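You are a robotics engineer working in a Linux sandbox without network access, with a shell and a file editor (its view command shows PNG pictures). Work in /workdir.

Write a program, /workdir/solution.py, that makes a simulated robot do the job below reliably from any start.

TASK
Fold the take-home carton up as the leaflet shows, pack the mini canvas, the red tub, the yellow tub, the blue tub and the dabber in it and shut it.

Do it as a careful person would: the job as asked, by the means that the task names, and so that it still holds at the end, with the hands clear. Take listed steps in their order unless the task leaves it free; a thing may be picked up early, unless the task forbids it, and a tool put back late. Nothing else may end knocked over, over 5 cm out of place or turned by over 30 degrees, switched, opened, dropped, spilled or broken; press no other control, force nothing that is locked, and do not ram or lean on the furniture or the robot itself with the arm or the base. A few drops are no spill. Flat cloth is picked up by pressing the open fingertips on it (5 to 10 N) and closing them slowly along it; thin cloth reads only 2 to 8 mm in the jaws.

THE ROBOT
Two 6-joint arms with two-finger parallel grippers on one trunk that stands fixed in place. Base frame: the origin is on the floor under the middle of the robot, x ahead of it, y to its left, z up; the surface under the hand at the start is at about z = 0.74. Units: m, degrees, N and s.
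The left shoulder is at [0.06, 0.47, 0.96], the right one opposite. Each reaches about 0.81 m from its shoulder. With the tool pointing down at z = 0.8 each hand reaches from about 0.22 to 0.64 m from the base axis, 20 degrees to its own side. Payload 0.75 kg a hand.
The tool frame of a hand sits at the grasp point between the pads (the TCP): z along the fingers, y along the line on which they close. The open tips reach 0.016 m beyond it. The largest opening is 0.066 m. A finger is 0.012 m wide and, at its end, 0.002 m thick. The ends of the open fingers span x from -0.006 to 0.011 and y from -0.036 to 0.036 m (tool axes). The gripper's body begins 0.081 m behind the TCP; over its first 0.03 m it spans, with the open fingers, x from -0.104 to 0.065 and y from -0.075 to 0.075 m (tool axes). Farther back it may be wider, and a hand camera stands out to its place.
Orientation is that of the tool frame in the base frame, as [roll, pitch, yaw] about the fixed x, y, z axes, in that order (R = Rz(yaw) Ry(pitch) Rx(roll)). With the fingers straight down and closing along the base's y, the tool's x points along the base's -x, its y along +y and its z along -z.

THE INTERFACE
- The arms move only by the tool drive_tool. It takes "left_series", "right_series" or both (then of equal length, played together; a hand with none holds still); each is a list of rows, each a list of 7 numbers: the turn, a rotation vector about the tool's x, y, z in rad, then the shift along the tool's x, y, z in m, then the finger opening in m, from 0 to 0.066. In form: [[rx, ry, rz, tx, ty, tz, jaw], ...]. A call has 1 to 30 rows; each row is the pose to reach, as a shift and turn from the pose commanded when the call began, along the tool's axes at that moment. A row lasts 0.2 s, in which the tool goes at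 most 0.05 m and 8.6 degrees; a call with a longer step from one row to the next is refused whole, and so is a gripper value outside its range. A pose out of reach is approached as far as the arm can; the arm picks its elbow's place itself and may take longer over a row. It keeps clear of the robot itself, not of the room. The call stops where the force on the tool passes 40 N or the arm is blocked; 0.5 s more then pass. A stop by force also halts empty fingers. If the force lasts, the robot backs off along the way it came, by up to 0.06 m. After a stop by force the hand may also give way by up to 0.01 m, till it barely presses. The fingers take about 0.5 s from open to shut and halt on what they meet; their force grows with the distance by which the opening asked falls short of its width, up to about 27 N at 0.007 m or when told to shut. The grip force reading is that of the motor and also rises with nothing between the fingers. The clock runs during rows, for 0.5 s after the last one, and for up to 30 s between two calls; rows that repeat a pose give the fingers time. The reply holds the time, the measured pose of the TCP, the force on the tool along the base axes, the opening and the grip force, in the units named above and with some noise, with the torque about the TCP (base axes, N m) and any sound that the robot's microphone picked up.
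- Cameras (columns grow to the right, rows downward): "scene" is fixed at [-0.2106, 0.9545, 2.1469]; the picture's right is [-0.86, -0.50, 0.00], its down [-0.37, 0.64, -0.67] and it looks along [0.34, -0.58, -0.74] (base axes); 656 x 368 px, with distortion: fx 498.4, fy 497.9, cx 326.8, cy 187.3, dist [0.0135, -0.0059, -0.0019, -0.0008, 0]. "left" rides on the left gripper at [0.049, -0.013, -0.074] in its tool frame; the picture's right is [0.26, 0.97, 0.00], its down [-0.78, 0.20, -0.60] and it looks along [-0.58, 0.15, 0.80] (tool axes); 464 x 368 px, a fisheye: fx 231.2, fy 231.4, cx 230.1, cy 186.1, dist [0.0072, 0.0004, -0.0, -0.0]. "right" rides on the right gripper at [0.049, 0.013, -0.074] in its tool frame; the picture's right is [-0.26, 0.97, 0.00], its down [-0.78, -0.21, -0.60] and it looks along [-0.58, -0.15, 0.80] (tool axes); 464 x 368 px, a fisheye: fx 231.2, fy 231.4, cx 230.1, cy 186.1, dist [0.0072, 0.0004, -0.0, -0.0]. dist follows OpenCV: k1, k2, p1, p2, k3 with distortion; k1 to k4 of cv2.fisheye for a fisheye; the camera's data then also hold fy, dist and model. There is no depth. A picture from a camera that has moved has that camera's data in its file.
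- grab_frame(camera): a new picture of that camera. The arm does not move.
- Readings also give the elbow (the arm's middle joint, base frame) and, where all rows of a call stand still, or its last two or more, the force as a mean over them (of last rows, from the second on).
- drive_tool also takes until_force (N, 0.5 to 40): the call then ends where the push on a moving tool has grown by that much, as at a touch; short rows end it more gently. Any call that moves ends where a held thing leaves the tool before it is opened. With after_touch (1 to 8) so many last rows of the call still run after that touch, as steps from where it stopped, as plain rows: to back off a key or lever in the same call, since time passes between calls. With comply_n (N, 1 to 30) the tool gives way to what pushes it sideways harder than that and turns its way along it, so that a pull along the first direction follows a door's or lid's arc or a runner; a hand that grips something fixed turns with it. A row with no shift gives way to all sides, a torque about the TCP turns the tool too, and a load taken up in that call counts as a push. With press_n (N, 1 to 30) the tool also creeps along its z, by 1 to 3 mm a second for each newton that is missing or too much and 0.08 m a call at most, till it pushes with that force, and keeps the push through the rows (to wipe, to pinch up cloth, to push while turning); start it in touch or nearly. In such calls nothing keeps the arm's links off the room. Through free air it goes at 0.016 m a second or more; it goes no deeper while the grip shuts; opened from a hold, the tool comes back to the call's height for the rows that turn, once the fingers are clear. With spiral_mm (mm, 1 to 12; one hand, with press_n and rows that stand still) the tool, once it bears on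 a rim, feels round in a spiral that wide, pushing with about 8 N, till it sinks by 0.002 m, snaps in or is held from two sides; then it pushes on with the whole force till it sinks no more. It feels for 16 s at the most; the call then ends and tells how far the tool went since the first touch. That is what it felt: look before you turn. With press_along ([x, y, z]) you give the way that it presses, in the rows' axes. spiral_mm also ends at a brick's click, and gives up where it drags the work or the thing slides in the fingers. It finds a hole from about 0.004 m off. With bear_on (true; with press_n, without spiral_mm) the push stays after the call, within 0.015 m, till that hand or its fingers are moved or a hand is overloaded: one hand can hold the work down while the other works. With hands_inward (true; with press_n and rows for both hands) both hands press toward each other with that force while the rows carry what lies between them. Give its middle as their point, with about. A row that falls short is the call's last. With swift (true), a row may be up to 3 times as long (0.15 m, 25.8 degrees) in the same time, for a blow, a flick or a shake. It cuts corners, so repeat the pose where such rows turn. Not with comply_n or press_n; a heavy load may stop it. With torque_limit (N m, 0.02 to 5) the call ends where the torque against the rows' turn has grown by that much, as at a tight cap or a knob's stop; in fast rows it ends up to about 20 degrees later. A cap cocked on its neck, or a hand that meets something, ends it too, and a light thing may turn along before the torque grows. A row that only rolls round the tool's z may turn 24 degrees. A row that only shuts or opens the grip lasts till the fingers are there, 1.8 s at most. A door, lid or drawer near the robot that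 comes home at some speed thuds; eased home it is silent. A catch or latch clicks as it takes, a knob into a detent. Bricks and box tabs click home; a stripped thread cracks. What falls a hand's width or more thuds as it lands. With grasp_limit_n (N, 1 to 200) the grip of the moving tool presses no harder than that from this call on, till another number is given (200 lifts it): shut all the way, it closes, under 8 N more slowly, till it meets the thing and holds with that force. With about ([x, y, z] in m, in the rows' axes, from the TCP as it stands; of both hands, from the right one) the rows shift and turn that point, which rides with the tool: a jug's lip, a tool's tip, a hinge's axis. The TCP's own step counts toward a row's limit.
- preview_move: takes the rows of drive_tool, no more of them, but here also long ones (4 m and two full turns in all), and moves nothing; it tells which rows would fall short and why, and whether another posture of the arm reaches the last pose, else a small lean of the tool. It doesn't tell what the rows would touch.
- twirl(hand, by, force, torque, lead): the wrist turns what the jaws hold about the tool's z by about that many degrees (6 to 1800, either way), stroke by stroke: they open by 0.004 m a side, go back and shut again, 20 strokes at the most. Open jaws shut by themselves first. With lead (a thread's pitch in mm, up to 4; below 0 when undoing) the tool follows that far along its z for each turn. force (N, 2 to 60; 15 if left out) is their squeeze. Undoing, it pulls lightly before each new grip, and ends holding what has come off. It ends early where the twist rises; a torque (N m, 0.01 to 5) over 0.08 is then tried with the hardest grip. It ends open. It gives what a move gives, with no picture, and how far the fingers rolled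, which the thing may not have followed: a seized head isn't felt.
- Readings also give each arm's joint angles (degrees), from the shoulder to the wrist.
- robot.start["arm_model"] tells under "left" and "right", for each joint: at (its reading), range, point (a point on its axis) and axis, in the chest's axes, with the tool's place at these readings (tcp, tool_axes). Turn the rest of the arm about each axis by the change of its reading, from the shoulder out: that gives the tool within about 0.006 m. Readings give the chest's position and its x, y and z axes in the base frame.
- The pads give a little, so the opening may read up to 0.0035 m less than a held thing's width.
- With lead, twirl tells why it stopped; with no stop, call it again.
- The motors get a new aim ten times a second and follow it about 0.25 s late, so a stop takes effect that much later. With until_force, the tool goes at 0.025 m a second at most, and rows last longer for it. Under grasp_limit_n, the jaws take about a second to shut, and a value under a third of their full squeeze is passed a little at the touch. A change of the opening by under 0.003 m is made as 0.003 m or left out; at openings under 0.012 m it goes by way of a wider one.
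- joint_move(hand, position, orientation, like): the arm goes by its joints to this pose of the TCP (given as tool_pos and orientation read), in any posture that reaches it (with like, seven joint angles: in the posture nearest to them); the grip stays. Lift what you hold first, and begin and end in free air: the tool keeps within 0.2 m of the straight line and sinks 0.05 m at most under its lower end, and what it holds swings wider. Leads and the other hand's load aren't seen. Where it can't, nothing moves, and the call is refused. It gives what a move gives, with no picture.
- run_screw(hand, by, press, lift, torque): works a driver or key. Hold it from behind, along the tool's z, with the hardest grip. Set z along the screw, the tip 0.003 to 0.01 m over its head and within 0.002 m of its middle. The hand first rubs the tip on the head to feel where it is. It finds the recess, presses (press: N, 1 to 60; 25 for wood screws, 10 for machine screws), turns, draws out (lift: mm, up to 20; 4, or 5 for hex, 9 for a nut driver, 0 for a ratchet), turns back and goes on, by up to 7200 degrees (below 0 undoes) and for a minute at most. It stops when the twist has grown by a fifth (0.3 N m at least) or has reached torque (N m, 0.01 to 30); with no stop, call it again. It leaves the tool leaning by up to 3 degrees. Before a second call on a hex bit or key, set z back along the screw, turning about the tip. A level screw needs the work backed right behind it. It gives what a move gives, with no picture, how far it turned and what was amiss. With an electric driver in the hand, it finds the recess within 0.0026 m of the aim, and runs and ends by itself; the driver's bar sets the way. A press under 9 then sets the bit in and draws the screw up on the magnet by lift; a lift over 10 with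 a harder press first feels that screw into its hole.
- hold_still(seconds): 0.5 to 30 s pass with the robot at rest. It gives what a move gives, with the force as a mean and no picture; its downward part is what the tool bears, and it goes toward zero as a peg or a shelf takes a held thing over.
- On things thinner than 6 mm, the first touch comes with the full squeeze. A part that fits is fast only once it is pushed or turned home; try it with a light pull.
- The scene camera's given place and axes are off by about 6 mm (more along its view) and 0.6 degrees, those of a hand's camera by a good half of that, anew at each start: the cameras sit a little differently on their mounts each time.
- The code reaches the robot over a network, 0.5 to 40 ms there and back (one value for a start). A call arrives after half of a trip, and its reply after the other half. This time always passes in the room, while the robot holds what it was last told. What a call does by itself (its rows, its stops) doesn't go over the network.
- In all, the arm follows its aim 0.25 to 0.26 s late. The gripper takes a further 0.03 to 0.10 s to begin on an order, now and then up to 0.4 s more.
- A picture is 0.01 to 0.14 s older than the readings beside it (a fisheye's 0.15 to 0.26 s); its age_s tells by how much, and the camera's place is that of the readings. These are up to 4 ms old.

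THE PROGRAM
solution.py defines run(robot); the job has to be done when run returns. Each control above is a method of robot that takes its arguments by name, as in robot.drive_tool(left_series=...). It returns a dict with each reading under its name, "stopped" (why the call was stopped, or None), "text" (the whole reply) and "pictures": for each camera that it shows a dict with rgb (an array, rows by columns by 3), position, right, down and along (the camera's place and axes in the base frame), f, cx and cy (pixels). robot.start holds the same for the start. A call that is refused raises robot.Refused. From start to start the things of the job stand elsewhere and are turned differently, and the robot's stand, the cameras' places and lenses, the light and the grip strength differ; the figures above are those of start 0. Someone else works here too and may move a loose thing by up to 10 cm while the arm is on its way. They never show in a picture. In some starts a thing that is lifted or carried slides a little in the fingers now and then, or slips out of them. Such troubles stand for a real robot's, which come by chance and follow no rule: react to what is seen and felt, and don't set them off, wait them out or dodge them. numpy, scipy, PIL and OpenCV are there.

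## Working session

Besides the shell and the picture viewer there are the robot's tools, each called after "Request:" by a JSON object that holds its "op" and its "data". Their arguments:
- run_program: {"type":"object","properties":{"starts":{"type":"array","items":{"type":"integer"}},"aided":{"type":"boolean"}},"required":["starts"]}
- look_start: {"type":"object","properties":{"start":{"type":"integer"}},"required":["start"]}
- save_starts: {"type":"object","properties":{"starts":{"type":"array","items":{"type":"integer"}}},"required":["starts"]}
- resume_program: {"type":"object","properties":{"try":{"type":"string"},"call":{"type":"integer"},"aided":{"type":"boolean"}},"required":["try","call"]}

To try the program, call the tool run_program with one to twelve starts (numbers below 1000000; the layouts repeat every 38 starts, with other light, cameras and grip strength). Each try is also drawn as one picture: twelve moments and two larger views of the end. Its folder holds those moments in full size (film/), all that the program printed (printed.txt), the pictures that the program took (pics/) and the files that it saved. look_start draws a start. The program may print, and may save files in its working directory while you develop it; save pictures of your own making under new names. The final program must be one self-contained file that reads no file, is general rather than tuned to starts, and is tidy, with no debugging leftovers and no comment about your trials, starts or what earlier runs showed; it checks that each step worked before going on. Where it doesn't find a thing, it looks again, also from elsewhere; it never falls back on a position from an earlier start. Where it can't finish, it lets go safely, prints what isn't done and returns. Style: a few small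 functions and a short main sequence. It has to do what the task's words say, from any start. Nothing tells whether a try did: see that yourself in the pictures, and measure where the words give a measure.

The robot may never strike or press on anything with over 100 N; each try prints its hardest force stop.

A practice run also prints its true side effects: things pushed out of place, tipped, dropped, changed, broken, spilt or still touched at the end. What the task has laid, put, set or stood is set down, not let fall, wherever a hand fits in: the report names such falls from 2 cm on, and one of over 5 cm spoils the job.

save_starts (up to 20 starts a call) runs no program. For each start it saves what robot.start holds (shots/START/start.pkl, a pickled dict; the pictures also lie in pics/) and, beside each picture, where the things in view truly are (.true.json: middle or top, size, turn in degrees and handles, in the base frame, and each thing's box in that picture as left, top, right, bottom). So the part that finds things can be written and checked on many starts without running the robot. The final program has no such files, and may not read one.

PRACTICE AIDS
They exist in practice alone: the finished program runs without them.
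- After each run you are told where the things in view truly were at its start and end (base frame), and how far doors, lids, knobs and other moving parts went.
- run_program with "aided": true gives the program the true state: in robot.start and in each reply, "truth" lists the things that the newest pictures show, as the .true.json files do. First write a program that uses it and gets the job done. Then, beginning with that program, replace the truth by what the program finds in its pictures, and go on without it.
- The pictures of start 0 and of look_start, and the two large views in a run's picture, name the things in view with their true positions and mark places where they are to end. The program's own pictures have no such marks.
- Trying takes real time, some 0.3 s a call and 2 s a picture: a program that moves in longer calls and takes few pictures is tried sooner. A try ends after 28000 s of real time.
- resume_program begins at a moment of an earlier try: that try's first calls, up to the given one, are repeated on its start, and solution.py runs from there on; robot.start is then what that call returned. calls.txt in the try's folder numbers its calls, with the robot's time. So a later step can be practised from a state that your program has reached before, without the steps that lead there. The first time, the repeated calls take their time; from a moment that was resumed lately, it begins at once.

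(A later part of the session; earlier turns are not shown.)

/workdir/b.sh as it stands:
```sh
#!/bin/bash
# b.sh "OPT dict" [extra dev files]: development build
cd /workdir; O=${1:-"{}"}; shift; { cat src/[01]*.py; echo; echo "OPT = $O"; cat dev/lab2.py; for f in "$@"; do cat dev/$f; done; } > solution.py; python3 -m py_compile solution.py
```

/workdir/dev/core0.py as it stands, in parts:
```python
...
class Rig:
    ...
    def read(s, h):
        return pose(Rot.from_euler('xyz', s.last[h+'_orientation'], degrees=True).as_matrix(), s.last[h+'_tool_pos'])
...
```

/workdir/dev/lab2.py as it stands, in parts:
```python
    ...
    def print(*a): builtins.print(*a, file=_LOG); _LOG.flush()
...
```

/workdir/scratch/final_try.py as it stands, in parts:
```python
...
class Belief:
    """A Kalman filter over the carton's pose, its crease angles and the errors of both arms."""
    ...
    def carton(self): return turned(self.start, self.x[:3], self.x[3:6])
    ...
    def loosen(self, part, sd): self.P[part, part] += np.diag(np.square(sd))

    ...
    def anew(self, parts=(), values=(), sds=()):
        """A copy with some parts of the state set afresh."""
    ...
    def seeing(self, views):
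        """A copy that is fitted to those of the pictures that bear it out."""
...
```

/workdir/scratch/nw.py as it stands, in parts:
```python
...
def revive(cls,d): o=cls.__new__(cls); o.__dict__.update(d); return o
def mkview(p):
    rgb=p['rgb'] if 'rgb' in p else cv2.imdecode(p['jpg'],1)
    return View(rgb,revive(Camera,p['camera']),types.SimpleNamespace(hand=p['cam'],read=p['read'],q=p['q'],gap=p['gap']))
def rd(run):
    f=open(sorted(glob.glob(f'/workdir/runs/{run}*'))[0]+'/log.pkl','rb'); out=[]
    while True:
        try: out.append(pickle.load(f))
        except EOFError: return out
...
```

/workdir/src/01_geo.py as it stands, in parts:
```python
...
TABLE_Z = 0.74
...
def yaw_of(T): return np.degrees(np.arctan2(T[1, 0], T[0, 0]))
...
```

```bash
cd /workdir; cat src/11_job.py; cat dev/lab2.py
```

```text
# ---------------------------------------------------------------- The job

GOOD, MOVE_COST, HOPELESS = 4, 2.5, -14

# For each flap the hand that folds it. Then, for lifting it and for laying it over: places along the crease for that hand,
# places for the other hand, and how far inside the crease that one holds.
FLAPS = dict(side=('right', ([-15], [-15, 0, 15], 134), ([-45, -60, -25], [40, 20, 60], 114)),
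             wing=('left', ([220], [205, 190], 132), ([280, 295, 260], [195, 215, 175], 108)),
             flap=('left', ([0], [0, -20, 20], 145), ([0], [0], 145)),
             front=('right', ([0], [0, -20, 20], 140), ([-30, -45, -10], [55, 35, 75], 120)))


def stand(rig, name):
    """The next action toward standing a flap up."""
    hand, *places = FLAPS[name.rstrip('LR')]
    action, (alongs, *hold) = (lay, places[1]) if rig.angle(name) > 38 else (lift, places[0])
    return action(rig, name, hand, alongs, (name, *hold))


def turn_in(rig, name):
    return fold_ear(rig, name, 'right' if name.startswith('fear') else 'left')


def make_front(rig, name):
    wall, lip = rig.angle(name), rig.angle('top', 'inner')
    if wall + lip < 36:
        return stand(rig, name)
    return crease_lip(rig) if lip < 42 - 6 * rig.tried['crease_lip'] else roll_front(rig)


def make_back(rig, name):
    flat = rig.angle(name, 'lid') < 5
    return lift_lid(rig) if rig.tried['held'] < 1 + flat * (1 + rig.tried['raise_back']) else raise_back(rig)


def stood(rig, name): return rig.angle(name) + 10 * (max(rig.angle(ear + name[-1]) for ear in ('fear', 'bear')) > 30)
def rolled(rig, name): return bool(rig.locked) or rig.tried['squeezed'] > 3 and rig.angle(name, 'top', 'inner') > 250
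def lifted(rig, name): return rig.angle(name) + min(15, rig.angle('lid'))
def closed(rig, name): return min(rig.angle('back', name) - 90, rig.angle('back') + 4, rig.angle('flap') + 50)


# A step takes actions till its progress reaches aim, or after some repeats least. It is taken up again if its progress
# falls below keep before its stage is over. home is where the carton best lies for it.
Step = collections.namedtuple('Step', 'what name action progress aim least keep home')
STAGES = [[*(Step('the sides', name, stand, stood, 76, 70, 68, (0.39, -0.11, 5)) for name in ('sideR', 'sideL')),
           *(Step('the ears', name, turn_in, Rig.angle, 60, 55, 45, (0.385, -0.07, 6)) for name in ('fearR', 'fearL')),
           *(Step('the ears', name, turn_in, Rig.angle, 84, 76, 0, (0.385, -0.07, 6)) for name in ('bearR', 'bearL')),
           Step('the front wall', 'front', make_front, rolled, 1, 1, 0, (0.4, -0.08, 0))],
          [*(Step('the wings', name, stand, Rig.angle, 88, 85, 80, (0.39, -0.135, -1)) for name in ('wingR', 'wingL')),
           Step('the flap', 'flap', stand, Rig.angle, 55, 50, 40, (0.39, -0.135, -1)),
           *(Step('the back wall', name, turn_in, Rig.angle, 80, 74, 70, (0.385, -0.085, 0)) for name in ('bearR', 'bearL'))],
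          [Step('the back wall', 'back', make_back, lifted, 31, 27, 0, (0.385, -0.085, 0))],
          [Step('the ' + name, name, pack, packed, 1, 1, 1, (0.385, -0.085, 0)) for name in PLACES],
          [Step('the lid', 'lid', shut, closed, 85, 83, 0, (0.385, -0.085, 0))]]


def survey(rig):
    """Finds the blank, the table's edge and the boards."""
    views = views_from(rig, STATIONS[1]) + views_from(rig, STATIONS[0])
    for hand, camera in rig.camera.items():
        camera.tint = table_tint([view for view in views if view.hand == hand])
    T = find(views[:2], carton_shape({}), np.array([0.43, -0.1, TABLE_Z]), 0.2, range(-48, 49, 4), 0.005)[1]
    rig.belief = rig.belief.placed(T)
    if not rig.adopt(views, [rig.belief]):
        recover(rig)
    rig.near_edge, rig.far_edge = table_edge(views), max(rig.far_edge, rig.belief.points()[:, 0].max() + 0.01)
    for view in views[2:]:
        score, T = find([view], [('board', BOARD)], [0.48, 0, TABLE_Z] + 0.41 * OUTWARD[view.hand], 0.22, range(0, 180, 6), 0.004)
        print(f' board {score:.2f}', T[:2, 3].round(3), round(yaw_of(T)), 'edge', round(rig.near_edge, 3)) #dev
        rig.boards += [T] * int(score > 0.25)


def suspected(rig, T):
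    """The states in which the last action may have left a carton that lies at about T."""
    loose = rig.belief.placed(T, 0.008).guessing(rig.belief.angles(), 2.5)
    return [loose.guessing(outcome).guessing(rig.locked, 1.5) for outcome in (*filter(None, rig.outcomes), {})]


def recover(rig):
    """Gets both hands clear, and finds the carton again from one station after another."""
    rig.retreat()
    for station in STATIONS[1:] + STATIONS[:1]:
        try:
            views, was = views_from(rig, station), rig.belief.carton()
        except Upset:
            rig.retreat()
            continue
        T = find(views, carton_shape(rig.belief.angles()), was[:3, 3], 0.15, yaw_of(was) + np.arange(-48, 49, 4), 0.005)[1]
        if rig.adopt(views, suspected(rig, was) + suspected(rig, T)):
            return
    raise GaveUp("the carton can't be made out")


def review(rig):
    """Lifts the hands off the carton and looks at what has become of it."""
    for hand in sorted(HANDS, key=lambda hand: norm(rig.arm[hand].push)):
        rig.withdraw([hand])
    views = rig.views(HANDS)
    if not rig.adopt(views, suspected(rig, rig.belief.carton())):
        raise Upset('the carton does not look as expected')
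    before = rig.belief.angles() #dev
    rig.belief = rig.belief.mended(views, rig.locked)
    for n in HINGES: abs(before[n] - rig.angle(n)) > 6 and print('MENDED', n, round(before[n]), round(rig.angle(n)), rig.truth.get(n, {}).get('now')) #dev


def perform(rig, plan):
    rig.doing = plan.__name__
    try:
        next(plan, None)
        if rig.outcomes:
            review(rig)
    except Upset as why:
        print('UPSET', rig.robot.n, why) #dev
        recover(rig)
    rig.report() #dev
    rig.tried[rig.doing] += bool(rig.outcomes)
    rig.outcomes = []


def rating(rig, plan):
    rig.doing = plan.__name__
    return next(plan)


def move_carton(rig, target):
    return (carry if max(rig.angle('sideL'), rig.angle('sideR')) > 55 else slide)(rig, target)


def better_place(rig, step, score):
    """A place near the step's home where its next action would go clearly better than here, if there is one.
    Where room is short, the card may nudge a board."""
    real, here = rig.belief, rig.belief.carton()
    card, home = apply(inv(here), real.points()[::5]), np.array([max(step.home[0], rig.near_edge + 0.09), *step.home[1:]])
    def at(cell): return on_table(*home + np.multiply(cell, [0.02, 0.02, 10]))
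    def fits(T): return T[0, 3] > rig.near_edge + 0.05 and apply(T, card)[:, 0].max() < rig.far_edge
    def crowding(T): return max(0, 6 - min(rig.off_boards(apply(between(here, T, t), card)) for t in (0.6, 1))) / 5

    prices = {cell: crowding(at(cell)) for cell in itertools.product(range(-2, 4), range(-5, 6), range(-3, 4)) if fits(at(cell))}
    cells, values, best = [cell for cell in prices if prices[cell] < 4.5], {}, (0, 0, 0)
    while cells and len(values) < (10 if max(score, values.get(best, score)) > -1 else 30) and values.get(best, -np.inf) < GOOD:
        cell = min(cells, key=lambda cell: norm(np.subtract(cell, best)) + 0.3 * norm(cell) + 0.4 * prices[cell])
        cells.remove(cell)
        rig.belief = real.placed(at(cell))
        value, rig.belief = rating(rig, step.action(rig, step.name)) - prices[cell], real
        values[cell] = min(value, rating(rig, move_carton(rig, at(cell))) + GOOD) if value > score + MOVE_COST else value
        best = max(values, key=values.get)
    print(f' here {score:.1f};', *(f'{cell} {value:.1f}'.replace(', ', ',') for cell, value in values.items())) #dev
    return at(best) if values.get(best, -np.inf) > score + MOVE_COST else None


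def attempt(rig, step):
    """Takes a step's next action, after moving the carton if the arms can't do it well where it lies."""
    for may_move in (True, True, False):
        mark(rig, step) #dev
        plan = step.action(rig, step.name)
        score = rating(rig, plan)
        target = better_place(rig, step, score) if may_move and score < GOOD - MOVE_COST else None
        if target is None:
            break
        move = move_carton(rig, target)
        rating(rig, move)
        print('MOVE', move.__name__, target[:2, 3].round(3), round(yaw_of(target))) #dev
        perform(rig, move)
    if score < HOPELESS:
        raise GaveUp(f'the hands have no way to get at {step.what}')
    print('ACT', step.name, plan.__name__, round(score, 1)) #dev
    perform(rig, plan)


def work_through(rig, stage):
    """Works at the first step of a stage that is not done, or has come undone, till none is left."""
    tried = collections.defaultdict(collections.Counter)
    while True:
        step = next((step for step in stage if step.progress(rig, step.name) < rig.bars.get(step, step.aim)), None)
        rig.bars.update({done: done.keep for done in stage[:stage.index(step) if step else None]})
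        if step is None:
            return
        rig.tried = tried[step]
        if rig.tried['attempts'] >= 20:
            raise GaveUp(f'{step.what} failed time after time')
        rig.tried['attempts'] += 1
        attempt(rig, step)
        rig.bars[step] = np.interp(rig.tried[rig.doing], [1, 3], [step.aim, step.least])


def stand_back(rig):
    """Puts back whatever is still held, and parks the hands."""
    try:
        for hand, arm in rig.arm.items():
            if arm.load:
                rig.travel({hand: raised(arm.load.taken_at, 50)})
                set_down(rig, hand, arm.load.taken_at)
        rig.withdraw()
        rig.travel({})
    except Upset:
        rig.retreat()


def run(robot):
    rig = Rig(robot)
    try:
        survey(rig)
        for stage in STAGES:
            work_through(rig, stage)
            rig.locked = TRAY
    except (GaveUp, Upset) as why:
        to_do = (step.what for stage in STAGES for step in stage if rig.bars.get(step) != step.keep)
        print(f'Stopped: {why}. Not done:', ', '.join(dict.fromkeys(to_do)))
    stand_back(rig)


# ================================================================ development harness
import builtins, pickle, traceback
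np.set_printoptions(suppress=True, linewidth=200)
SIM = globals().get('SIM'); OPT = globals().get('OPT', {})
if not SIM:
    _LOG = open('log.txt', 'w')
    def print(*a): builtins.print(*a, file=_LOG); _LOG.flush()
NICE = {'left side':'sideL','right side':'sideR','left front ear':'fearL','right front ear':'fearR','left back ear':'bearL','right back ear':'bearR','front wall':'front','wall top':'top','inner wall':'inner','back wall':'back','lid':'lid','lid flap':'flap','left lid wing':'wingL','right lid wing':'wingR'}
VIEW = dict(az=-100, el=15, width=.45)
def _bel(b): return {k: v for k, v in b.__dict__.items() if k not in ('debug', 'views')}
def _revive(cls, d): o = cls.__new__(cls); o.__dict__.update(d); return o
class Counted:
    def __init__(s, robot, n=0): s._r = robot; s.n = n; s.start = robot.start; s.Refused = robot.Refused; s.rig = None; s.states = {}; s.clock = 0
    def __getattr__(s, name):
        def call(**kw):
            s.n += 1; r = getattr(s._r, name)(**kw); s.clock = r.get('clock', s.clock)
            if s.rig: s.rig.note(r)
            if name == 'grab_frame' and s.rig: s.rig.seen.update(s.rig.fresh)
            return r
        return call
class Lab(Rig):
    def __init__(s, robot):
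        s.truth = {}; s.fresh = set(); s.seen = set(); s.said = {}; s.moan = None; s.step = 0; s.last_fit = ''; super().__init__(robot); s.note(robot.start); robot.rig = s
    def note(s, r):
        if r.get('truth'): s.fresh = set()
        for t in r.get('truth') or []:
            n = t['name'].replace('take-home ', '').replace('carton ', ''); n = NICE.get(n, n); s.truth[n] = t; s.fresh.add(n)
    def take(s, r):
        super().take(r)
        extra = [l for l in r['text'].split('\n') if l and not l.startswith(('left_', 'right_', 'clock', 'chest', 'stops so far', 'left joints', 'right joints'))]
        if extra or r['stopped']:
            m = ' '.join(extra or [r['stopped']]).replace(', approached as far as the arm can', '').replace('(the readings are from after the stop)', '').replace('the commanded pose is now the measured one', '')[:170]; key = ''.join(c for c in m if c.isalpha())
            if key != s.moan: print('   !!', s.robot.n, m)
            s.moan = key
        if SIM and SIM.hits: print('   !! hits', s.robot.n, SIM.hits); SIM.hits = {}
    def views(s, hands):
        s.seen = set(); return super().views(hands)
    def keep(s, views, beliefs, tag):
        if SIM: return OPT.get('looks') and SIM.frames.extend(cv2.resize(v.rgb, OPT['view']['size']) for v in views)
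        pics = [dict(cam=v.hand, jpg=cv2.imencode('.jpg', v.rgb, [cv2.IMWRITE_JPEG_QUALITY, 93])[1], read=v.read, q=v.q, gap=s.arm[v.hand].gap, camera=v.camera.__dict__) for v in views]
        pickle.dump(dict(n=s.robot.n, tag=tag, doing=s.doing, pics=pics, beliefs=[_bel(b) for b in beliefs], truth={n: s.truth[n] for n in s.seen}), open('log.pkl', 'ab'))
    def really(s, name, view):
        s.keep([view], [s.belief], name); t = s.truth.get(name) if name in s.seen else None
        return f"true {t['centre']} {t['yaw']}" if t else ''
    def errors(s, b):
        out = {n: b.angles()[n] - s.truth[n]['now'] for n in HINGES if n in s.seen}
        if 'carton' in s.seen:
            t = s.truth['carton']; C = b.carton(); out.update(mm=1000 * norm(C[:2, 3] - t['centre'][:2]), yaw=yaw_of(C) - t['yaw'])
        return out
    def told(s, views, beliefs, best):
        s.keep(views, beliefs, 'look'); e = s.errors(best)
        print(f" see {s.robot.n} {''.join(v.hand[0] for v in views)} {best.share:.2f} {best.fits}", ' '.join(f'{n}{v:+.0f}' for n, v in e.items() if abs(v) > (3.5 if n != 'mm' else 7)))
        if best.share > .5:
            wrong = {n: s.truth[n]['now'] for n in HINGES if abs(e.get(n, 0)) > 20}
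            if wrong or e.get('mm', 0) > 25: print('WRONG', s.robot.n, {n: round(v) for n, v in e.items() if abs(v) > 20})
            if wrong and OPT.get('mend'): best.__dict__.update({k: v for k, v in best.guessing(wrong, 3).__dict__.items() if k in 'xP'})
    def report(s):
        a = s.belief.angles(); C = s.belief.carton(); was = s.__dict__.setdefault('reported', {}); out = []
        for n in HINGES:
            t = s.truth.get(n, {}).get('now', np.nan) if n in s.seen else np.nan
            if abs(a[n] - was.get(n, 0)) > 4 or abs(a[n] - t) > 6: out.append(f'{n}={a[n]:.0f}({t:.0f})'); was[n] = a[n]
        print(f'  -> {s.robot.n} t={s.robot.clock:.0f}', C[:2, 3].round(3), round(yaw_of(C)), *out)
    def state(s, tag, *hands, view=None, both=0):
        if not OPT.get('log', 1): return
        C = s.belief.carton(); out = f' #{s.robot.n} {tag}'
        for h in hands:
            a = s.arm[h]
            if h != hands[0] and not both: out += f' | hold {norm(a.force):.0f}'; continue
            out += f" | {h[0]} {(apply(inv(C) @ s.tool(h), TIP) * 1000).round(0)} e{(C[:3, :3].T @ (a.read - a.goal)[:3, 3] * 1000).round(0)} F{(C[:3, :3].T @ a.force).round(0)} gap {a.gap * 1000:.1f}/{a.grip:.0f}"
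        new = {n: s.truth[n]['now'] for n in HINGES if n in s.fresh and abs(s.truth[n]['now'] - s.said.get(n, 0)) > 1.6}; s.said.update(new)
        t = s.truth.get('carton'); out += ' | ' + ' '.join(f'{n}={v:.0f}' for n, v in new.items()) + (f" | {t['centre']} {t['yaw']} {t['tilt']}" if t else '')
        print(out.replace('. ', ' ').replace('.]', ']').replace('  ', ' ').replace('[ ', '['))
        if SIM and OPT.get('touch'): print('      ', SIM.touch())
        if SIM and OPT.get('view'): SIM.view(**{**VIEW, **OPT['view']}, tag=tag)
def mark(g, step):
    late = not isinstance(step, str) and g.robot.clock > OPT.get('until', 1e9)
    if not isinstance(step, str): g.step = [any(x is step for x in st) for st in STAGES].index(True); step = step.name
    if OPT.get('upto') == step or late: raise KeyboardInterrupt
    print(f'== mark {g.robot.n} {step}')
    d = {k: v for k, v in g.__dict__.items() if k not in ('robot', 'arm', 'belief', 'camera', 'bars')}
    d['done'] = [(x.what, x.name) for x, v in g.bars.items() if v == x.keep]
    d.update(arm={h: dict(a.__dict__, load=a.load and tuple(a.load)) for h, a in g.arm.items()}, camera={h: c.__dict__ for h, c in g.camera.items()}, belief=_bel(g.belief))
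    if SIM: return pickle.dump((SIM.state(), pickle.dumps(d)), open(f"/workdir/scratch/marks/{OPT.get('id', 'a')}{g.robot.n}.pkl", 'wb'))
    g.robot.states[g.robot.n] = pickle.dumps(d); pickle.dump(g.robot.states, open('states.pkl', 'wb'))
def _rig(r):
    st = globals().get('RESUME')
    if not st: return Lab(r)
    d = pickle.loads(st[1]); g = _revive(Lab, d); g.arm = {h: _revive(Arm, dict(a, load=a['load'] and Load(*a['load']))) for h, a in d['arm'].items()}
    g.camera = {h: _revive(Camera, c) for h, c in d['camera'].items()}; g.belief = _revive(Belief, dict(d['belief'], views=None)); g.robot = r; r.rig = g; r.n = st[0]
    g.bars = {x: x.keep for st in STAGES for x in st if (x.what, x.name) in d.get('done', [])}
    return g
def run(robot):
    g = _rig(Counted(robot))
    try:
        if 'main' in globals(): main(g)
        else:
            if not globals().get('RESUME'):
                if SIM and OPT.get('first'):
                    g.step = [any(x.name == OPT['first'] for x in st) for st in STAGES].index(True); setup(g)
                    g.bars = {x: -99 for x in itertools.takewhile(lambda x: x.name != OPT['first'], STAGES[g.step])}
                else: survey(g)
            for k, stage in list(enumerate(STAGES))[g.step:]:
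                if k: g.locked = TRAY
                if k == 3 and OPT.get('nopack'): continue
                work_through(g, [x for x in stage if g.bars.get(x) != -99]); print('DONE', k, round(g.robot.clock))
            print('FINISHED')
    except KeyboardInterrupt: mark(g, 'end'); return g
    except (GaveUp, Upset) as why: print('GAVEUP', why)
    except Exception: print('ERROR', traceback.format_exc())
    mark(g, 'end'); stand_back(g)
    if not SIM: g.robot.grab_frame(camera='scene')
    return g
def setup(g):
    t = g.truth['carton']; g.belief = g.belief.placed(on_table(*t['centre'][:2], t['yaw']), .003, 1).guessing({n: g.truth[n]['now'] for n in HINGES}, 2); g.near_edge = SIM.P['edge']
    g.boards = [on_table(x, y, yaw + 90) for x, y, yaw in SIM.P['boards'] or []]
    views = views_from(g, STATIONS[1])
    for hand, camera in g.camera.items(): camera.tint = table_tint([view for view in views if view.hand == hand])
    g.adopt(views, [g.belief])
```

```bash
cd /workdir; cat scratch/nw.py | head -40; cat seg.sh; W=200 ./seg.sh 057_start79 735 850
```

```text
import sys,pickle,os,glob,types,time
os.environ['OMP_NUM_THREADS']=os.environ['OPENBLAS_NUM_THREADS']='1'
for f in sorted(glob.glob('/workdir/src/[01]*.py')): exec(compile(open(f).read(),f,'exec'))
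cv2.setNumThreads(1); np.set_printoptions(suppress=True,linewidth=200)
def revive(cls,d): o=cls.__new__(cls); o.__dict__.update(d); return o
def mkview(p):
    rgb=p['rgb'] if 'rgb' in p else cv2.imdecode(p['jpg'],1)
    return View(rgb,revive(Camera,p['camera']),types.SimpleNamespace(hand=p['cam'],read=p['read'],q=p['q'],gap=p['gap']))
def rd(run):
    f=open(sorted(glob.glob(f'/workdir/runs/{run}*'))[0]+'/log.pkl','rb'); out=[]
    while True:
        try: out.append(pickle.load(f))
        except EOFError: return out
def overlay(v,B,tag='',sc=1.):
    im=v.rgb[:,:,::-1].copy(); im[v.blind>0,0]=110; im=cv2.resize(im,None,fx=sc,fy=sc,interpolation=cv2.INTER_CUBIC)
    if B is not None and hasattr(B,'debug'):
        uv,n,kind,hidden,total,r=B.debug
        for p,k,h,t in zip(uv,kind,hidden,total):
            c=(120,60,60) if h else ((0,200,0) if k<2 else (200,200,0)) if t>.15 else (0,0,255) if k<2 else (0,140,255)
            cv2.circle(im,tuple(((p+.5)*sc).astype(int).tolist()),1,c,-1)
    im=cv2.rotate(im,cv2.ROTATE_180); cv2.putText(im,tag,(4,14),0,.5,(0,255,255),1); return im
def sheet(ims,cols):
    while len(ims)%cols: ims.append(ims[0]*0)
    cv2.imwrite('/workdir/scratch/a.png',np.vstack([np.hstack(ims[i:i+cols]) for i in range(0,len(ims),cols)]))
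#!/bin/bash
# seg.sh run from to: the log between two marks
awk -v a=$2 -v b=$3 '/^== mark/{on=($3>=a && $3<b)} on' runs/$1/log.txt | sed 's/stopped in row . //; s/the force on the tool passed its limit/F/; s/(the readings.*//; s/np.float64//g' | grep -v '^UPSET.*F at\|^== mark' | cut -c1-${W:-170}
 here 0.5; (0,0,0) 1.0 (-1,0,0) 1.9 (-1,-1,0) -9.4 (-1,0,-1) 4.7
MOVE carry [ 0.428 -0.085] -10
 stances sideL r along 20 lean 8 tilt 0 side 1 score 14.5;
 see 745 r 0.82 0.82x195 top+5 inner-6
 see 753 lr 0.86 0.79x35 0.86x276 top+5 inner-7
  -> 753 t=976 [ 0.426 -0.082] -10 inner=89(95)
ACT back raise_back 3.0
 stances back l along 0 lean 0 tilt 0 side 1 score 3.0; sideL r along -30 lean -30 tilt 0 side -1 score 9.6;
 see 756 lr 0.80 0.78x156 0.80x276 top+4 inner-7
 see 760 l 0.76 0.76x163 top+4 inner-7 flap+4
 #763 raise /1 | l [1 188 179] e[2 1 -9] F[-2 2 -4] gap 0.0/22 | hold 16 | lid=14 flap=56 | [0.434, -0.081, 0.741] -13.0 0
 #764 raise /1 | l [-1 104 71] e[-1 -1 -3] F[-3 3 5] gap 0.0/23 | hold 18 | back=77 lid=6 | [0.434, -0.081, 0.741] -13.0 0
 #765 raise /1 | l [-4 90 66] e[-4 -5 -4] F[-10  6  4] gap 0.0/23 | hold 19 | back=89 | [0.434, -0.081, 0.741] -13.0 0
 see 771 lr 0.58 0.51x246 0.58x398 top+7 inner-5 mm+11
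  -> 771 t=1003 [ 0.435 -0.079] -10 top=91(84) lid=31(nan)
ACT back raise_back 10.6
 stances back l along 0 lean 8 tilt 0 side 1 score 13.9; sideL r along -30 lean -30 tilt 0 side -1 score 10.6;
 see 774 lr 0.56 0.43x234 0.56x347 top+7 inner-4 lid+31 mm+10
WRONG 774 {'lid': 31}
 see 774 lr 0.41 0.41x356 0.30x114 top+7 inner-4 lid+31
 see 777 l 0.39 0.39x237 top+7 inner-4 lid+32 mm+15
 see 777 l 0.34 0.34x185 top+7 inner-4 lid+32 mm+15
UPSET 777 the carton does not look as expected
 see 784 lr 0.75 0.69x109 0.75x258 top+6 inner-5 lid+30
WRONG 784 {'lid': 30}
  -> 784 t=1019 [ 0.449 -0.079] -12 lid=30(-0)
ACT back raise_back 10.3
 stances back l along 0 lean -8 tilt 0 side 1 score 13.4; sideL r along -30 lean -30 tilt 0 side -1 score 10.3;
 see 787 lr 0.67 0.60x198 0.67x311 top+7 inner-4 lid+29
WRONG 787 {'lid': 29}
 see 790 l 0.56 0.56x204 top+7 lid+29
WRONG 790 {'lid': 29}
 see 790 l 0.57 0.57x208 top+7 lid+29
WRONG 790 {'lid': 29}
 #793 raise /2 | l [3 187 192] e[-2 -1 4] F[-0 0 -4] gap 0.0/22 | hold 23 | top=84 | [0.456, -0.073, 0.741] -13.0 0
 #794 raise /2 | l [2 99 75] e[-3 -7 1] F[3 0 2] gap 0.0/23 | hold 21 | back=19 | [0.456, -0.073, 0.741] -13.0 0
 #795 raise /2 | l [-1 88 67] e[-6 -7 -3] F[-10  4  2] gap 0.0/23 | hold 20 | | [0.457, -0.072, 0.741] -13.0 0
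 see 801 lr 0.83 0.86x248 0.83x385 top+4 inner-7
  -> 801 t=1043 [ 0.465 -0.078] -12 inner=88(95) back=18(nan) lid=-0(nan) wingL=100(nan) wingR=90(nan)
ACT back raise_back 10.6
 stances back l along 0 lean 0 tilt 0 side 1 score 14.7; sideL r along -30 lean -30 tilt 0 side -1 score 10.6;
 see 804 lr 0.78 0.79x198 0.78x307 top+4 inner-7
 see 806 l 0.71 0.71x196 inner-6 flap+4 mm+7
 #809 raise /4 | l [-7 183 188] e[-7 -5 -0] F[-1 -1 -5] gap 0.0/22 | hold 22 | | [0.472, -0.075, 0.741] -12.0 0
 #810 raise /4 | l [2 99 77] e[2 -6 4] F[2 2 4] gap 0.0/22 | hold 21 | back=87 | [0.472, -0.075, 0.741] -12.0 0
 #811 raise /4 | l [0 94 69] e[1 0 -1] F[-13  8  3] gap 0.0/23 | hold 21 | back=91 lid=9 | [0.472, -0.075, 0.741] -12.0 0
 see 817 lr 0.72 0.68x295 0.72x440 top+5 inner-5 mm+13
  -> 817 t=1067 [ 0.468 -0.07 ] -10 back=39(nan)
DONE 2 1067
ACT mini canvas search 4
 see 820 lr 0.59 0.38x4 0.59x36 top+5 inner-5 wingL+4 mm+13
 sighted mini canvas 0.03 [0.7375 0.655  0.74  ] 90 true [0.686, -0.398, 0.754] -26.0
 sighted mini canvas 0.62 [ 0.6775 -0.3925  0.74  ] -24 true [0.686, -0.398, 0.754] -26.0
 sighted red tub 0.47 [0.43  0.335 0.746] 0 true [0.439, 0.335, 0.756] -82.0
 sighted red tub -0.05 [ 0.2825 -0.545   0.74  ] 0 true [0.439, 0.335, 0.756] -82.0
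 sighted yellow tub 0.60 [0.5   0.345 0.746] 0 true [0.51, 0.345, 0.756] -42.0
 sighted yellow tub 0.12 [ 0.6725 -0.4025  0.74  ] 0 true [0.51, 0.345, 0.756] -42.0
 sighted blue tub 0.58 [0.57  0.355 0.746] 0 true [0.581, 0.355, 0.756] -2.0
 sighted blue tub -0.05 [ 0.2825 -0.545   0.74  ] 0 true [0.581, 0.355, 0.756] -2.0
 sighted dabber 0.21 [0.34  0.435 0.74 ] 96 true [0.632, -0.499, 0.754] 64.0
 sighted dabber 0.56 [ 0.625 -0.49   0.746] 66 true [0.632, -0.499, 0.754] 64.0
  -> 820 t=1072 [ 0.468 -0.07 ] -10
ACT mini canvas pick 10.9
 pick mini canvas right lean -15 take 7.0 put 12.4
 sighted mini canvas 0.69 [ 0.6815 -0.3925  0.74  ] -24 true [0.686, -0.398, 0.754] -26.0
 sighted mini canvas 0.53 [ 0.6905 -0.3945  0.74  ] -30 true [0.686, -0.398, 0.754] -26.0
 #827 low | r [282 -277  14] e[4 3 13] F[-18 -7  2] gap 65.7/0 | lid=0 | [0.478, -0.078, 0.741] -11.0 0
 #828 grip | r [285 -276  14] e[6 4 12] F[15 5 3] gap 50.5/12 | | [0.478, -0.078, 0.741] -11.0 0
  -> 829 t=1085 [ 0.468 -0.07 ] -10
ACT mini canvas place 4
 see 832 lr 0.58 0.43x12 0.58x117 top+5 inner-5 back+4 mm+14
 see 832 lr 0.60 0.56x11 0.60x116 top+5 inner-5 back+4 mm+14
 #835 down | r [-32 -36  8] e[4 3 4] F[-6 -9 7] gap 50.2/14 | back=36 | [0.478, -0.078, 0.741] -11.0 0
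 sighted mini canvas 0.69 [ 0.4406 -0.0984  0.7428] 174 true [0.447, -0.104, 0.751] 171.0
  -> 838 t=1094 [ 0.467 -0.069] -11
 here -27.9; (0,0,0) 0.1 (-1,0,0) 4.3
MOVE carry [ 0.428 -0.085] 0
 stances sideL r along 20 lean -8 tilt 0 side 1 score 13.6;
 see 840 r 0.67 0.67x159 top+5 inner-5 back+4 mm+12
 see 848 lr 0.76 0.51x8 0.76x173 top+5 inner-5 back+5 wingL-5 mm+25
WRONG 848 {'mm': 25}
  -> 848 t=1108 [ 0.426 -0.074] -1 wingL=90(96)
ACT red tub pick 6.6
 pick red tub left lean -27 take 12.9 put 9.3
 sighted red tub 0.55 [0.43  0.331 0.746] 0 true [0.439, 0.335, 0.756] -82.0
 sighted red tub 0.58 [0.431 0.33  0.746] 0 true [0.439, 0.335, 0.756] -82.0
 #855 low | l [5 404 16] e[3 -3 4] F[-3 2 4] gap 60.0/0 | | [0.438, -0.096, 0.741] -1.0 0
 #856 grip | l [5 403 15] e[3 -3 4] F[-2 1 3] gap 35.0/13 | | [0.438, -0.096, 0.741] -1.0 0
  -> 857 t=1119 [ 0.426 -0.074] -1
```

```bash
cd /workdir; cat > scratch/t79.py <<'E'
exec(open('/workdir/scratch/nw.py').read())
L=rd('057_start79')
for e in L:
    if e['tag']!='look' or not 740<e['n']<1010: continue
    b=revive(Belief,dict(e['beliefs'][0],views=None)); views=[mkview(p) for p in e['pics']]
    t=e['truth'].get('carton')
    def show(B):
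        s=f"{B.share:.2f} sc{B.score:.0f}"
        if t: C=B.carton(); s+=f" d{((C[:2,3]-t['centre'][:2])*1000).round(0)} y{yaw_of(C)-t['yaw']:.0f}"
        return s
    bs=[revive(Belief,dict(d,views=None)) for d in e['beliefs']]
    B=max((b.seeing(views) for b in bs),key=lambda b:b.score)
    P0=Belief().P
    def fresh(b):
        n=b.anew(range(20,38),[0]*18,np.sqrt(np.diag(P0))[20:]); n.loosen(slice(2,5),[.04,.01,.01]); return n
    B2=max((fresh(b).seeing(views) for b in bs),key=lambda b:b.score)
    print(e['n'],''.join(v.hand[0] for v in views),show(B),'|',show(B2),'| L',np.degrees(B.x[20:26]).round(1),(B.x[26:29]*1000).round(0),'R',np.degrees(B.x[29:35]).round(1),(B.x[35:38]*1000).round(0), 'z',round((B.carton()[2,3]-TABLE_Z)*1000,1),np.degrees(B.x[:2]).round(1))
E
python3 scratch/t79.py
```

```text
743 lr 0.83 sc309 d[-3.  1.] y1 | 0.80 sc276 d[-2.  6.] y-0 | L [-2.1  1.4 -1.3  4.5  1.6 -2.7] [0. 3. 3.] R [ 0.  -0.5  1.   0.9 -0.9 -4.2] [-1. -2.  1.] z 0.0 [-0.   0.1]
745 r 0.82 sc138 d[-4.  0.] y1 | 0.80 sc121 d[-7. -8.] y-1 | L [-2.2  1.4 -1.3  4.3  1.7 -2.7] [0. 3. 3.] R [-0.  -0.5  1.   1.1 -0.5 -4.2] [-1. -2.  1.] z 0.0 [0. 0.]
753 lr 0.87 sc218 d[-2.  2.] y1 | 0.78 sc171 d[-7.  1.] y1 | L [-2.1  1.5 -1.3  4.3  1.5 -1.9] [0. 2. 2.] R [-0.2 -0.6  0.7  1.1 -0.2 -4.4] [-1. -2.  1.] z -0.0 [ 0. -0.]
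756 lr 0.77 sc170 d[-3.  1.] y1 | 0.78 sc169 d[ 0. 18.] y0 | L [-1.9  1.1 -1.2  3.7  0.9 -1.8] [1. 1. 2.] R [-0.2 -0.5  0.6  1.  -0.2 -4.5] [-1. -1.  1.] z -0.0 [ 0. -0.]
760 l 0.75 sc97 d[-3.  2.] y-1 | 0.71 sc79 d[-1. 13.] y1 | L [-2.   0.5 -1.   4.4  0.6 -2.2] [1. 0. 3.] R [-0.2 -0.5  0.6  1.2 -0.3 -4. ] [-1. -1.  0.] z -0.0 [-0.1 -0. ]
771 lr 0.63 sc133 d[-12.  15.] y1 | 0.61 sc116 d[-14.  24.] y-1 | L [-1.9  0.9 -1.   5.2 -0.7 -3. ] [ 2. -1.  3.] R [ 0.  -0.8  0.8  2.1  1.5 -5.1] [-2. -2.  0.] z -0.0 [-0.1 -0.1]
774 lr 0.53 sc64 d[-10.   4.] y1 | 0.57 sc82 d[-2.  7.] y-2 | L [-1.8  0.6 -1.   4.9 -0.7 -2.5] [1. 0. 3.] R [ 0.1 -0.6  0.7  1.6  0.7 -5.1] [-2. -1.  0.] z -0.0 [-0. -0.]
774 lr 0.56 sc88 d[-9.  5.] y1 | 0.52 sc56 d[1. 6.] y-3 | L [-1.7  0.5 -1.   4.9 -0.7 -2.5] [1. 0. 3.] R [ 0.1 -0.6  0.7  1.7  0.6 -5.2] [-2. -1.  0.] z -0.0 [-0.1 -0. ]
777 l 0.37 sc-14 d[-15.  -1.] y1 | 0.35 sc-21 d[-15.  -1.] y1 | L [-1.8  0.6 -1.   4.9 -0.7 -2.5] [ 1. -0.  3.] R [ 0.1 -0.6  0.7  1.6  0.6 -5.2] [-2. -1.  0.] z -0.0 [-0. -0.]
777 l 0.34 sc-23 d[-15.  -1.] y1 | 0.35 sc-22 d[-15.  -1.] y1 | L [-1.8  0.6 -1.   4.9 -0.7 -2.5] [ 1. -0.  3.] R [ 0.1 -0.6  0.7  1.6  0.6 -5.2] [-2. -1.  0.] z -0.0 [-0. -0.]
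784 lr 0.76 sc147 d[-1. -1.] y-1 | 0.78 sc157 d[-9. -5.] y-0 | L [-1.6  1.4  0.1  3.7 -0.4 -1. ] [ 3. -1.  3.] R [-0.  -0.5  0.8  0.6 -0.6 -3.8] [-0. -1. -0.] z 0.1 [0. 0.]
787 lr 0.68 sc143 d[-0.  2.] y-1 | 0.51 sc57 d[-4. -3.] y-3 | L [-1.8  0.6  0.4  3.3 -0.4 -0.6] [ 3. -1.  1.] R [-0.1 -0.6  0.8  0.7 -0.7 -3.8] [-0. -2. -0.] z 0.1 [0.1 0.1]
790 l 0.58 sc60 d[-1.  5.] y0 | 0.57 sc60 d[ 4. 16.] y-0 | L [-1.8  0.6  0.4  3.2 -0.5 -0.4] [ 3. -1.  1.] R [-0.2 -0.6  0.8  0.7 -0.5 -3.9] [-0. -2. -0.] z 0.1 [0.1 0.1]
790 l 0.59 sc66 d[-1.  4.] y0 | 0.61 sc72 d[ 7. 18.] y1 | L [-1.7  0.6  0.4  3.2 -0.5 -0.3] [ 3. -1.  0.] R [-0.2 -0.6  0.8  0.7 -0.6 -3.9] [-0. -2. -0.] z 0.1 [0.1 0.1]
801 lr 0.83 sc269 d[-3. -2.] y-1 | 0.85 sc281 d[-2. 11.] y-1 | L [-1.6  0.1  0.4  3.8  0.2 -0. ] [ 2. -1.  1.] R [-0.  -0.5  0.9  0.8 -0.8 -3.5] [-1. -1. -0.] z 0.0 [-0.1  0. ]
804 lr 0.78 sc197 d[-3. -2.] y-1 | 0.78 sc192 d[-3.  5.] y0 | L [-1.4  0.3  0.4  3.1  0.2  0.4] [ 2. -1.  0.] R [-0.  -0.5  0.9  1.  -0.9 -3.6] [-1. -1. -1.] z 0.0 [-0.1  0.1]
806 l 0.71 sc103 d[-6. -4.] y-0 | 0.81 sc144 d[-1.  6.] y1 | L [-1.7  0.1  0.4  3.7  0.4 -0.6] [ 2. -1.  0.] R [ 0.1 -0.5  0.9  1.  -0.7 -3.9] [-1. -1. -1.] z 0.0 [-0.1  0.1]
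817 lr 0.72 sc211 d[-10.  12.] y0 | 0.71 sc192 d[-12.  23.] y0 | L [-1.7  0.5  0.6  4.4  0.4 -1.1] [ 3. -2.  0.] R [ 0.  -0.9  0.9  2.   0.8 -4.4] [-1. -2. -1.] z -0.0 [-0.  -0.1]
820 lr 0.59 sc15 d[-10.   8.] y1 | 0.46 sc7 d[-6.  4.] y1 | L [-1.7  0.6  0.6  4.1  1.  -1.5] [ 3. -1.  1.] R [ 0.2 -0.8  0.8  1.7  0.4 -4.5] [-1. -2. -0.] z -0.0 [-0.  -0.1]
832 lr 0.61 sc44 d[-9.  9.] y1 | 0.60 sc38 d[-7.  5.] y-3 | L [-1.7  0.5  0.6  4.1  1.  -1.4] [ 3. -1.  1.] R [ 0.3 -0.8  0.8  1.4 -0.3 -6. ] [-1. -2. -0.] z -0.0 [-0.1 -0.1]
832 lr 0.60 sc41 d[-10.   9.] y0 | 0.59 sc38 d[-5.  5.] y-4 | L [-1.7  0.5  0.6  3.8  1.1 -0.8] [ 3. -2.  2.] R [ 0.1 -0.5  0.7  2.  -0.4 -6.4] [-1. -2. -1.] z -0.0 [-0.1 -0.1]
840 r 0.69 sc78 d[-7.  9.] y0 | 0.72 sc88 d[-8.  4.] y-2 | L [-1.7  0.5  0.6  3.9  1.1 -0.8] [ 3. -2.  2.] R [ 0.3 -0.7  0.5  2.   0.1 -4.7] [-1. -2. -0.] z -0.0 [-0.1 -0.1]
848 lr 0.74 sc96 d[-12.  21.] y0 | 0.71 sc100 d[-2. 22.] y-3 | L [-1.8  0.6  0.4  3.9  1.1 -0.8] [ 3. -2.  2.] R [ 0.2 -0.8  0.9  2.2  1.2 -5.4] [-1. -3. -0.] z -0.0 [-0. -0.]
860 rl 0.64 sc61 d[-13.  19.] y-0 | 0.76 sc113 d[ 2. 10.] y-0 | L [-1.8  0.1  0.7  5.1  2.5 -1.5] [ 3. -1.  3.] R [ 0.2 -0.9  1.3  1.8  1.4 -4.5] [-1. -3. -1.] z -0.0 [-0.1 -0.1]
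878 rl 0.49 sc24 d[-16.  17.] y-1 | 0.43 sc6 d[-4. 12.] y-1 | L [-1.  -0.6  1.7  4.4  3.1 -2.8] [3. 1. 3.] R [ 0.1 -0.9  1.3  1.6  1.1 -4.4] [-0. -4. -1.] z -0.0 [-0.1 -0.1]
878 rl 0.55 sc48 d[-14.  13.] y-4 | 0.40 sc-8 d[1. 9.] y-2 | L [-1.3 -0.4  1.4  5.1  2.6 -1.6] [3. 0. 3.] R [ 0.1 -0.9  1.3  1.6  1.4 -4.4] [-1. -4. -1.] z -0.0 [-0.1 -0.1]
896 rl 0.62 sc69 d[-14.  13.] y-4 | 0.67 sc85 d[-10.  11.] y-3 | L [-1.1  0.   1.   3.8  3.1  1.4] [3. 0. 3.] R [ 0.1 -0.9  1.5  1.7  1.4 -4.3] [-0. -3. -1.] z -0.0 [-0.1 -0.1]
896 rl 0.35 sc-21 d[-19.  -2.] y0 | 0.68 sc88 d[-10.  10.] y-2 | L [-1.1  0.   1.   3.7  3.1  1.4] [3. 0. 3.] R [ 0.  -0.9  1.5  1.8  1.4 -4.2] [-0. -3. -1.] z -0.0 [-0.1 -0.1]
918 lr 0.76 sc163 d[-13.  16.] y-1 | 0.76 sc175 d[-2.  5.] y2 | L [-1.2 -0.   0.2  5.3  2.5  0.8] [3. 1. 3.] R [-0.2 -1.5  1.2  1.5  1.3 -3.5] [-1. -4. -1.] z -0.0 [-0.  0.]
926 lr 0.74 sc148 d[-12.  18.] y-1 | 0.80 sc184 d[ -4. -14.] y1 | L [-1.1  0.   0.2  5.5  2.7  0.6] [3. 1. 3.] R [-0.1 -1.7  1.5  1.4  0.9 -3.6] [-1. -4. -2.] z -0.0 [-0.  0.]
929 lr 0.63 sc21 d[-9. 18.] y-0 | 0.72 sc34 d[-1.  6.] y0 | L [-1.1  0.2  0.2  5.5  2.3 -0.3] [2. 1. 2.] R [-0.4 -1.4  1.9  0.9  0.5 -4.5] [-2. -3. -2.] z 0.0 [-0.  0.]
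941 lr 0.76 sc47 d[-8. 22.] y0 | 0.73 sc43 d[-1.  9.] y-1 | L [-1.1 -0.1  0.   4.9  2.3 -1.1] [3. 1. 2.] R [-0.5 -1.   2.   0.7 -0.  -4.7] [-2. -4. -1.] z 0.0 [-0.1  0. ]
950 rl 0.64 sc162 d[-5. 20.] y0 | 0.64 sc135 d[-7. 10.] y1 | L [-0.6 -0.1  0.6  5.4  0.8 -1. ] [2. 1. 5.] R [-0.7 -1.1  1.1  1.5  0.4 -5.6] [-3. -4. -2.] z 0.0 [-0.1  0.1]
950 rl 0.46 sc29 d[-8.  1.] y1 | 0.62 sc122 d[-6.  6.] y1 | L [-0.5 -0.1  0.5  5.4  1.1 -0.8] [2. 1. 5.] R [-0.9 -0.9  1.1  1.5  0.5 -5.8] [-3. -5. -2.] z 0.0 [-0.1  0. ]
962 lr 0.40 sc-9 d[ 6. 94.] y4 | 0.33 sc-27 d[11. 92.] y7 | L [-0.5 -0.   0.4  5.4  1.2 -0.6] [2. 1. 5.] R [-0.9 -0.9  0.7  0.6  0.9 -6.2] [-3. -5. -2.] z 0.0 [-0.1  0. ]
962 lr 0.43 sc-1 d[  4. 105.] y1 | 0.34 sc-23 d[11. 92.] y7 | L [-0.5 -0.   0.5  5.4  1.1 -0.7] [2. 1. 5.] R [-0.9 -0.9  1.   1.8  1.2 -5.8] [-3. -5. -2.] z 0.0 [-0.1  0.1]
969 lr 0.80 sc135 d[ 0. -3.] y-1 | 0.74 sc119 d[ 1. -8.] y-1 | L [-0.7  0.   0.6  3.7  0.5 -0. ] [3. 1. 6.] R [-1.2 -0.9  1.2  1.1 -1.1 -4.9] [-2. -5. -3.] z 0.0 [ 0. -0.]
972 rl 0.63 sc107 d[-0. -7.] y-1 | 0.75 sc158 d[-9. -6.] y-2 | L [-1.2  0.5  0.2  4.   0.6 -0.3] [2. 2. 5.] R [-1.1 -1.   1.1  1.2 -1.8 -4.7] [-1. -5. -4.] z 0.1 [0.1 0.1]
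972 rl 0.49 sc41 d[ -6. -11.] y0 | 0.72 sc140 d[-9. -4.] y-1 | L [-1.4  0.9  0.2  4.   0.5 -0.5] [2. 1. 6.] R [-0.5 -0.7  1.   1.3 -1.5 -4.7] [-2. -5. -4.] z 0.1 [-0.  0.]
987 lr 0.79 sc132 d[-5. -6.] y1 | 0.79 sc122 d[ -7. -13.] y-0 | L [-1.3  0.9  0.3  2.9  0.2 -0.5] [3. 2. 6.] R [-0.5 -0.9  1.3  1.2 -1.4 -5.2] [-1. -5. -4.] z 0.0 [ 0. -0.]
990 rl 0.79 sc191 d[-8. -8.] y0 | 0.80 sc181 d[-3.  2.] y-0 | L [-1.6  1.5  0.2  3.1  0.5 -0.4] [3. 2. 6.] R [-0.2 -0.7  0.8  1.6 -0.6 -4.7] [-1. -5. -5.] z 0.0 [ 0. -0.]
1006 lr 0.79 sc137 d[-7. -6.] y0 | 0.80 sc135 d[ -4. -10.] y-0 | L [-1.5  1.5  0.   2.4  0.2 -1.4] [3. 2. 6.] R [ 0.  -0.8  0.9  1.  -0.8 -4.4] [-1. -5. -5.] z 0.0 [0. 0.]
1009 rl 0.77 sc172 d[-3. -9.] y1 | 0.57 sc70 d[-15. -13.] y-1 | L [-1.3  1.7  0.1  2.6 -0.4 -0.6] [2. 3. 5.] R [-1.  -1.1  1.1  1.3 -0.3 -5.6] [-1. -5. -4.] z 0.0 [0.  0.1]
```

```bash
cd /workdir; ./b.sh "dict(log=1,until=2600)"
```

```text
(no output)
```

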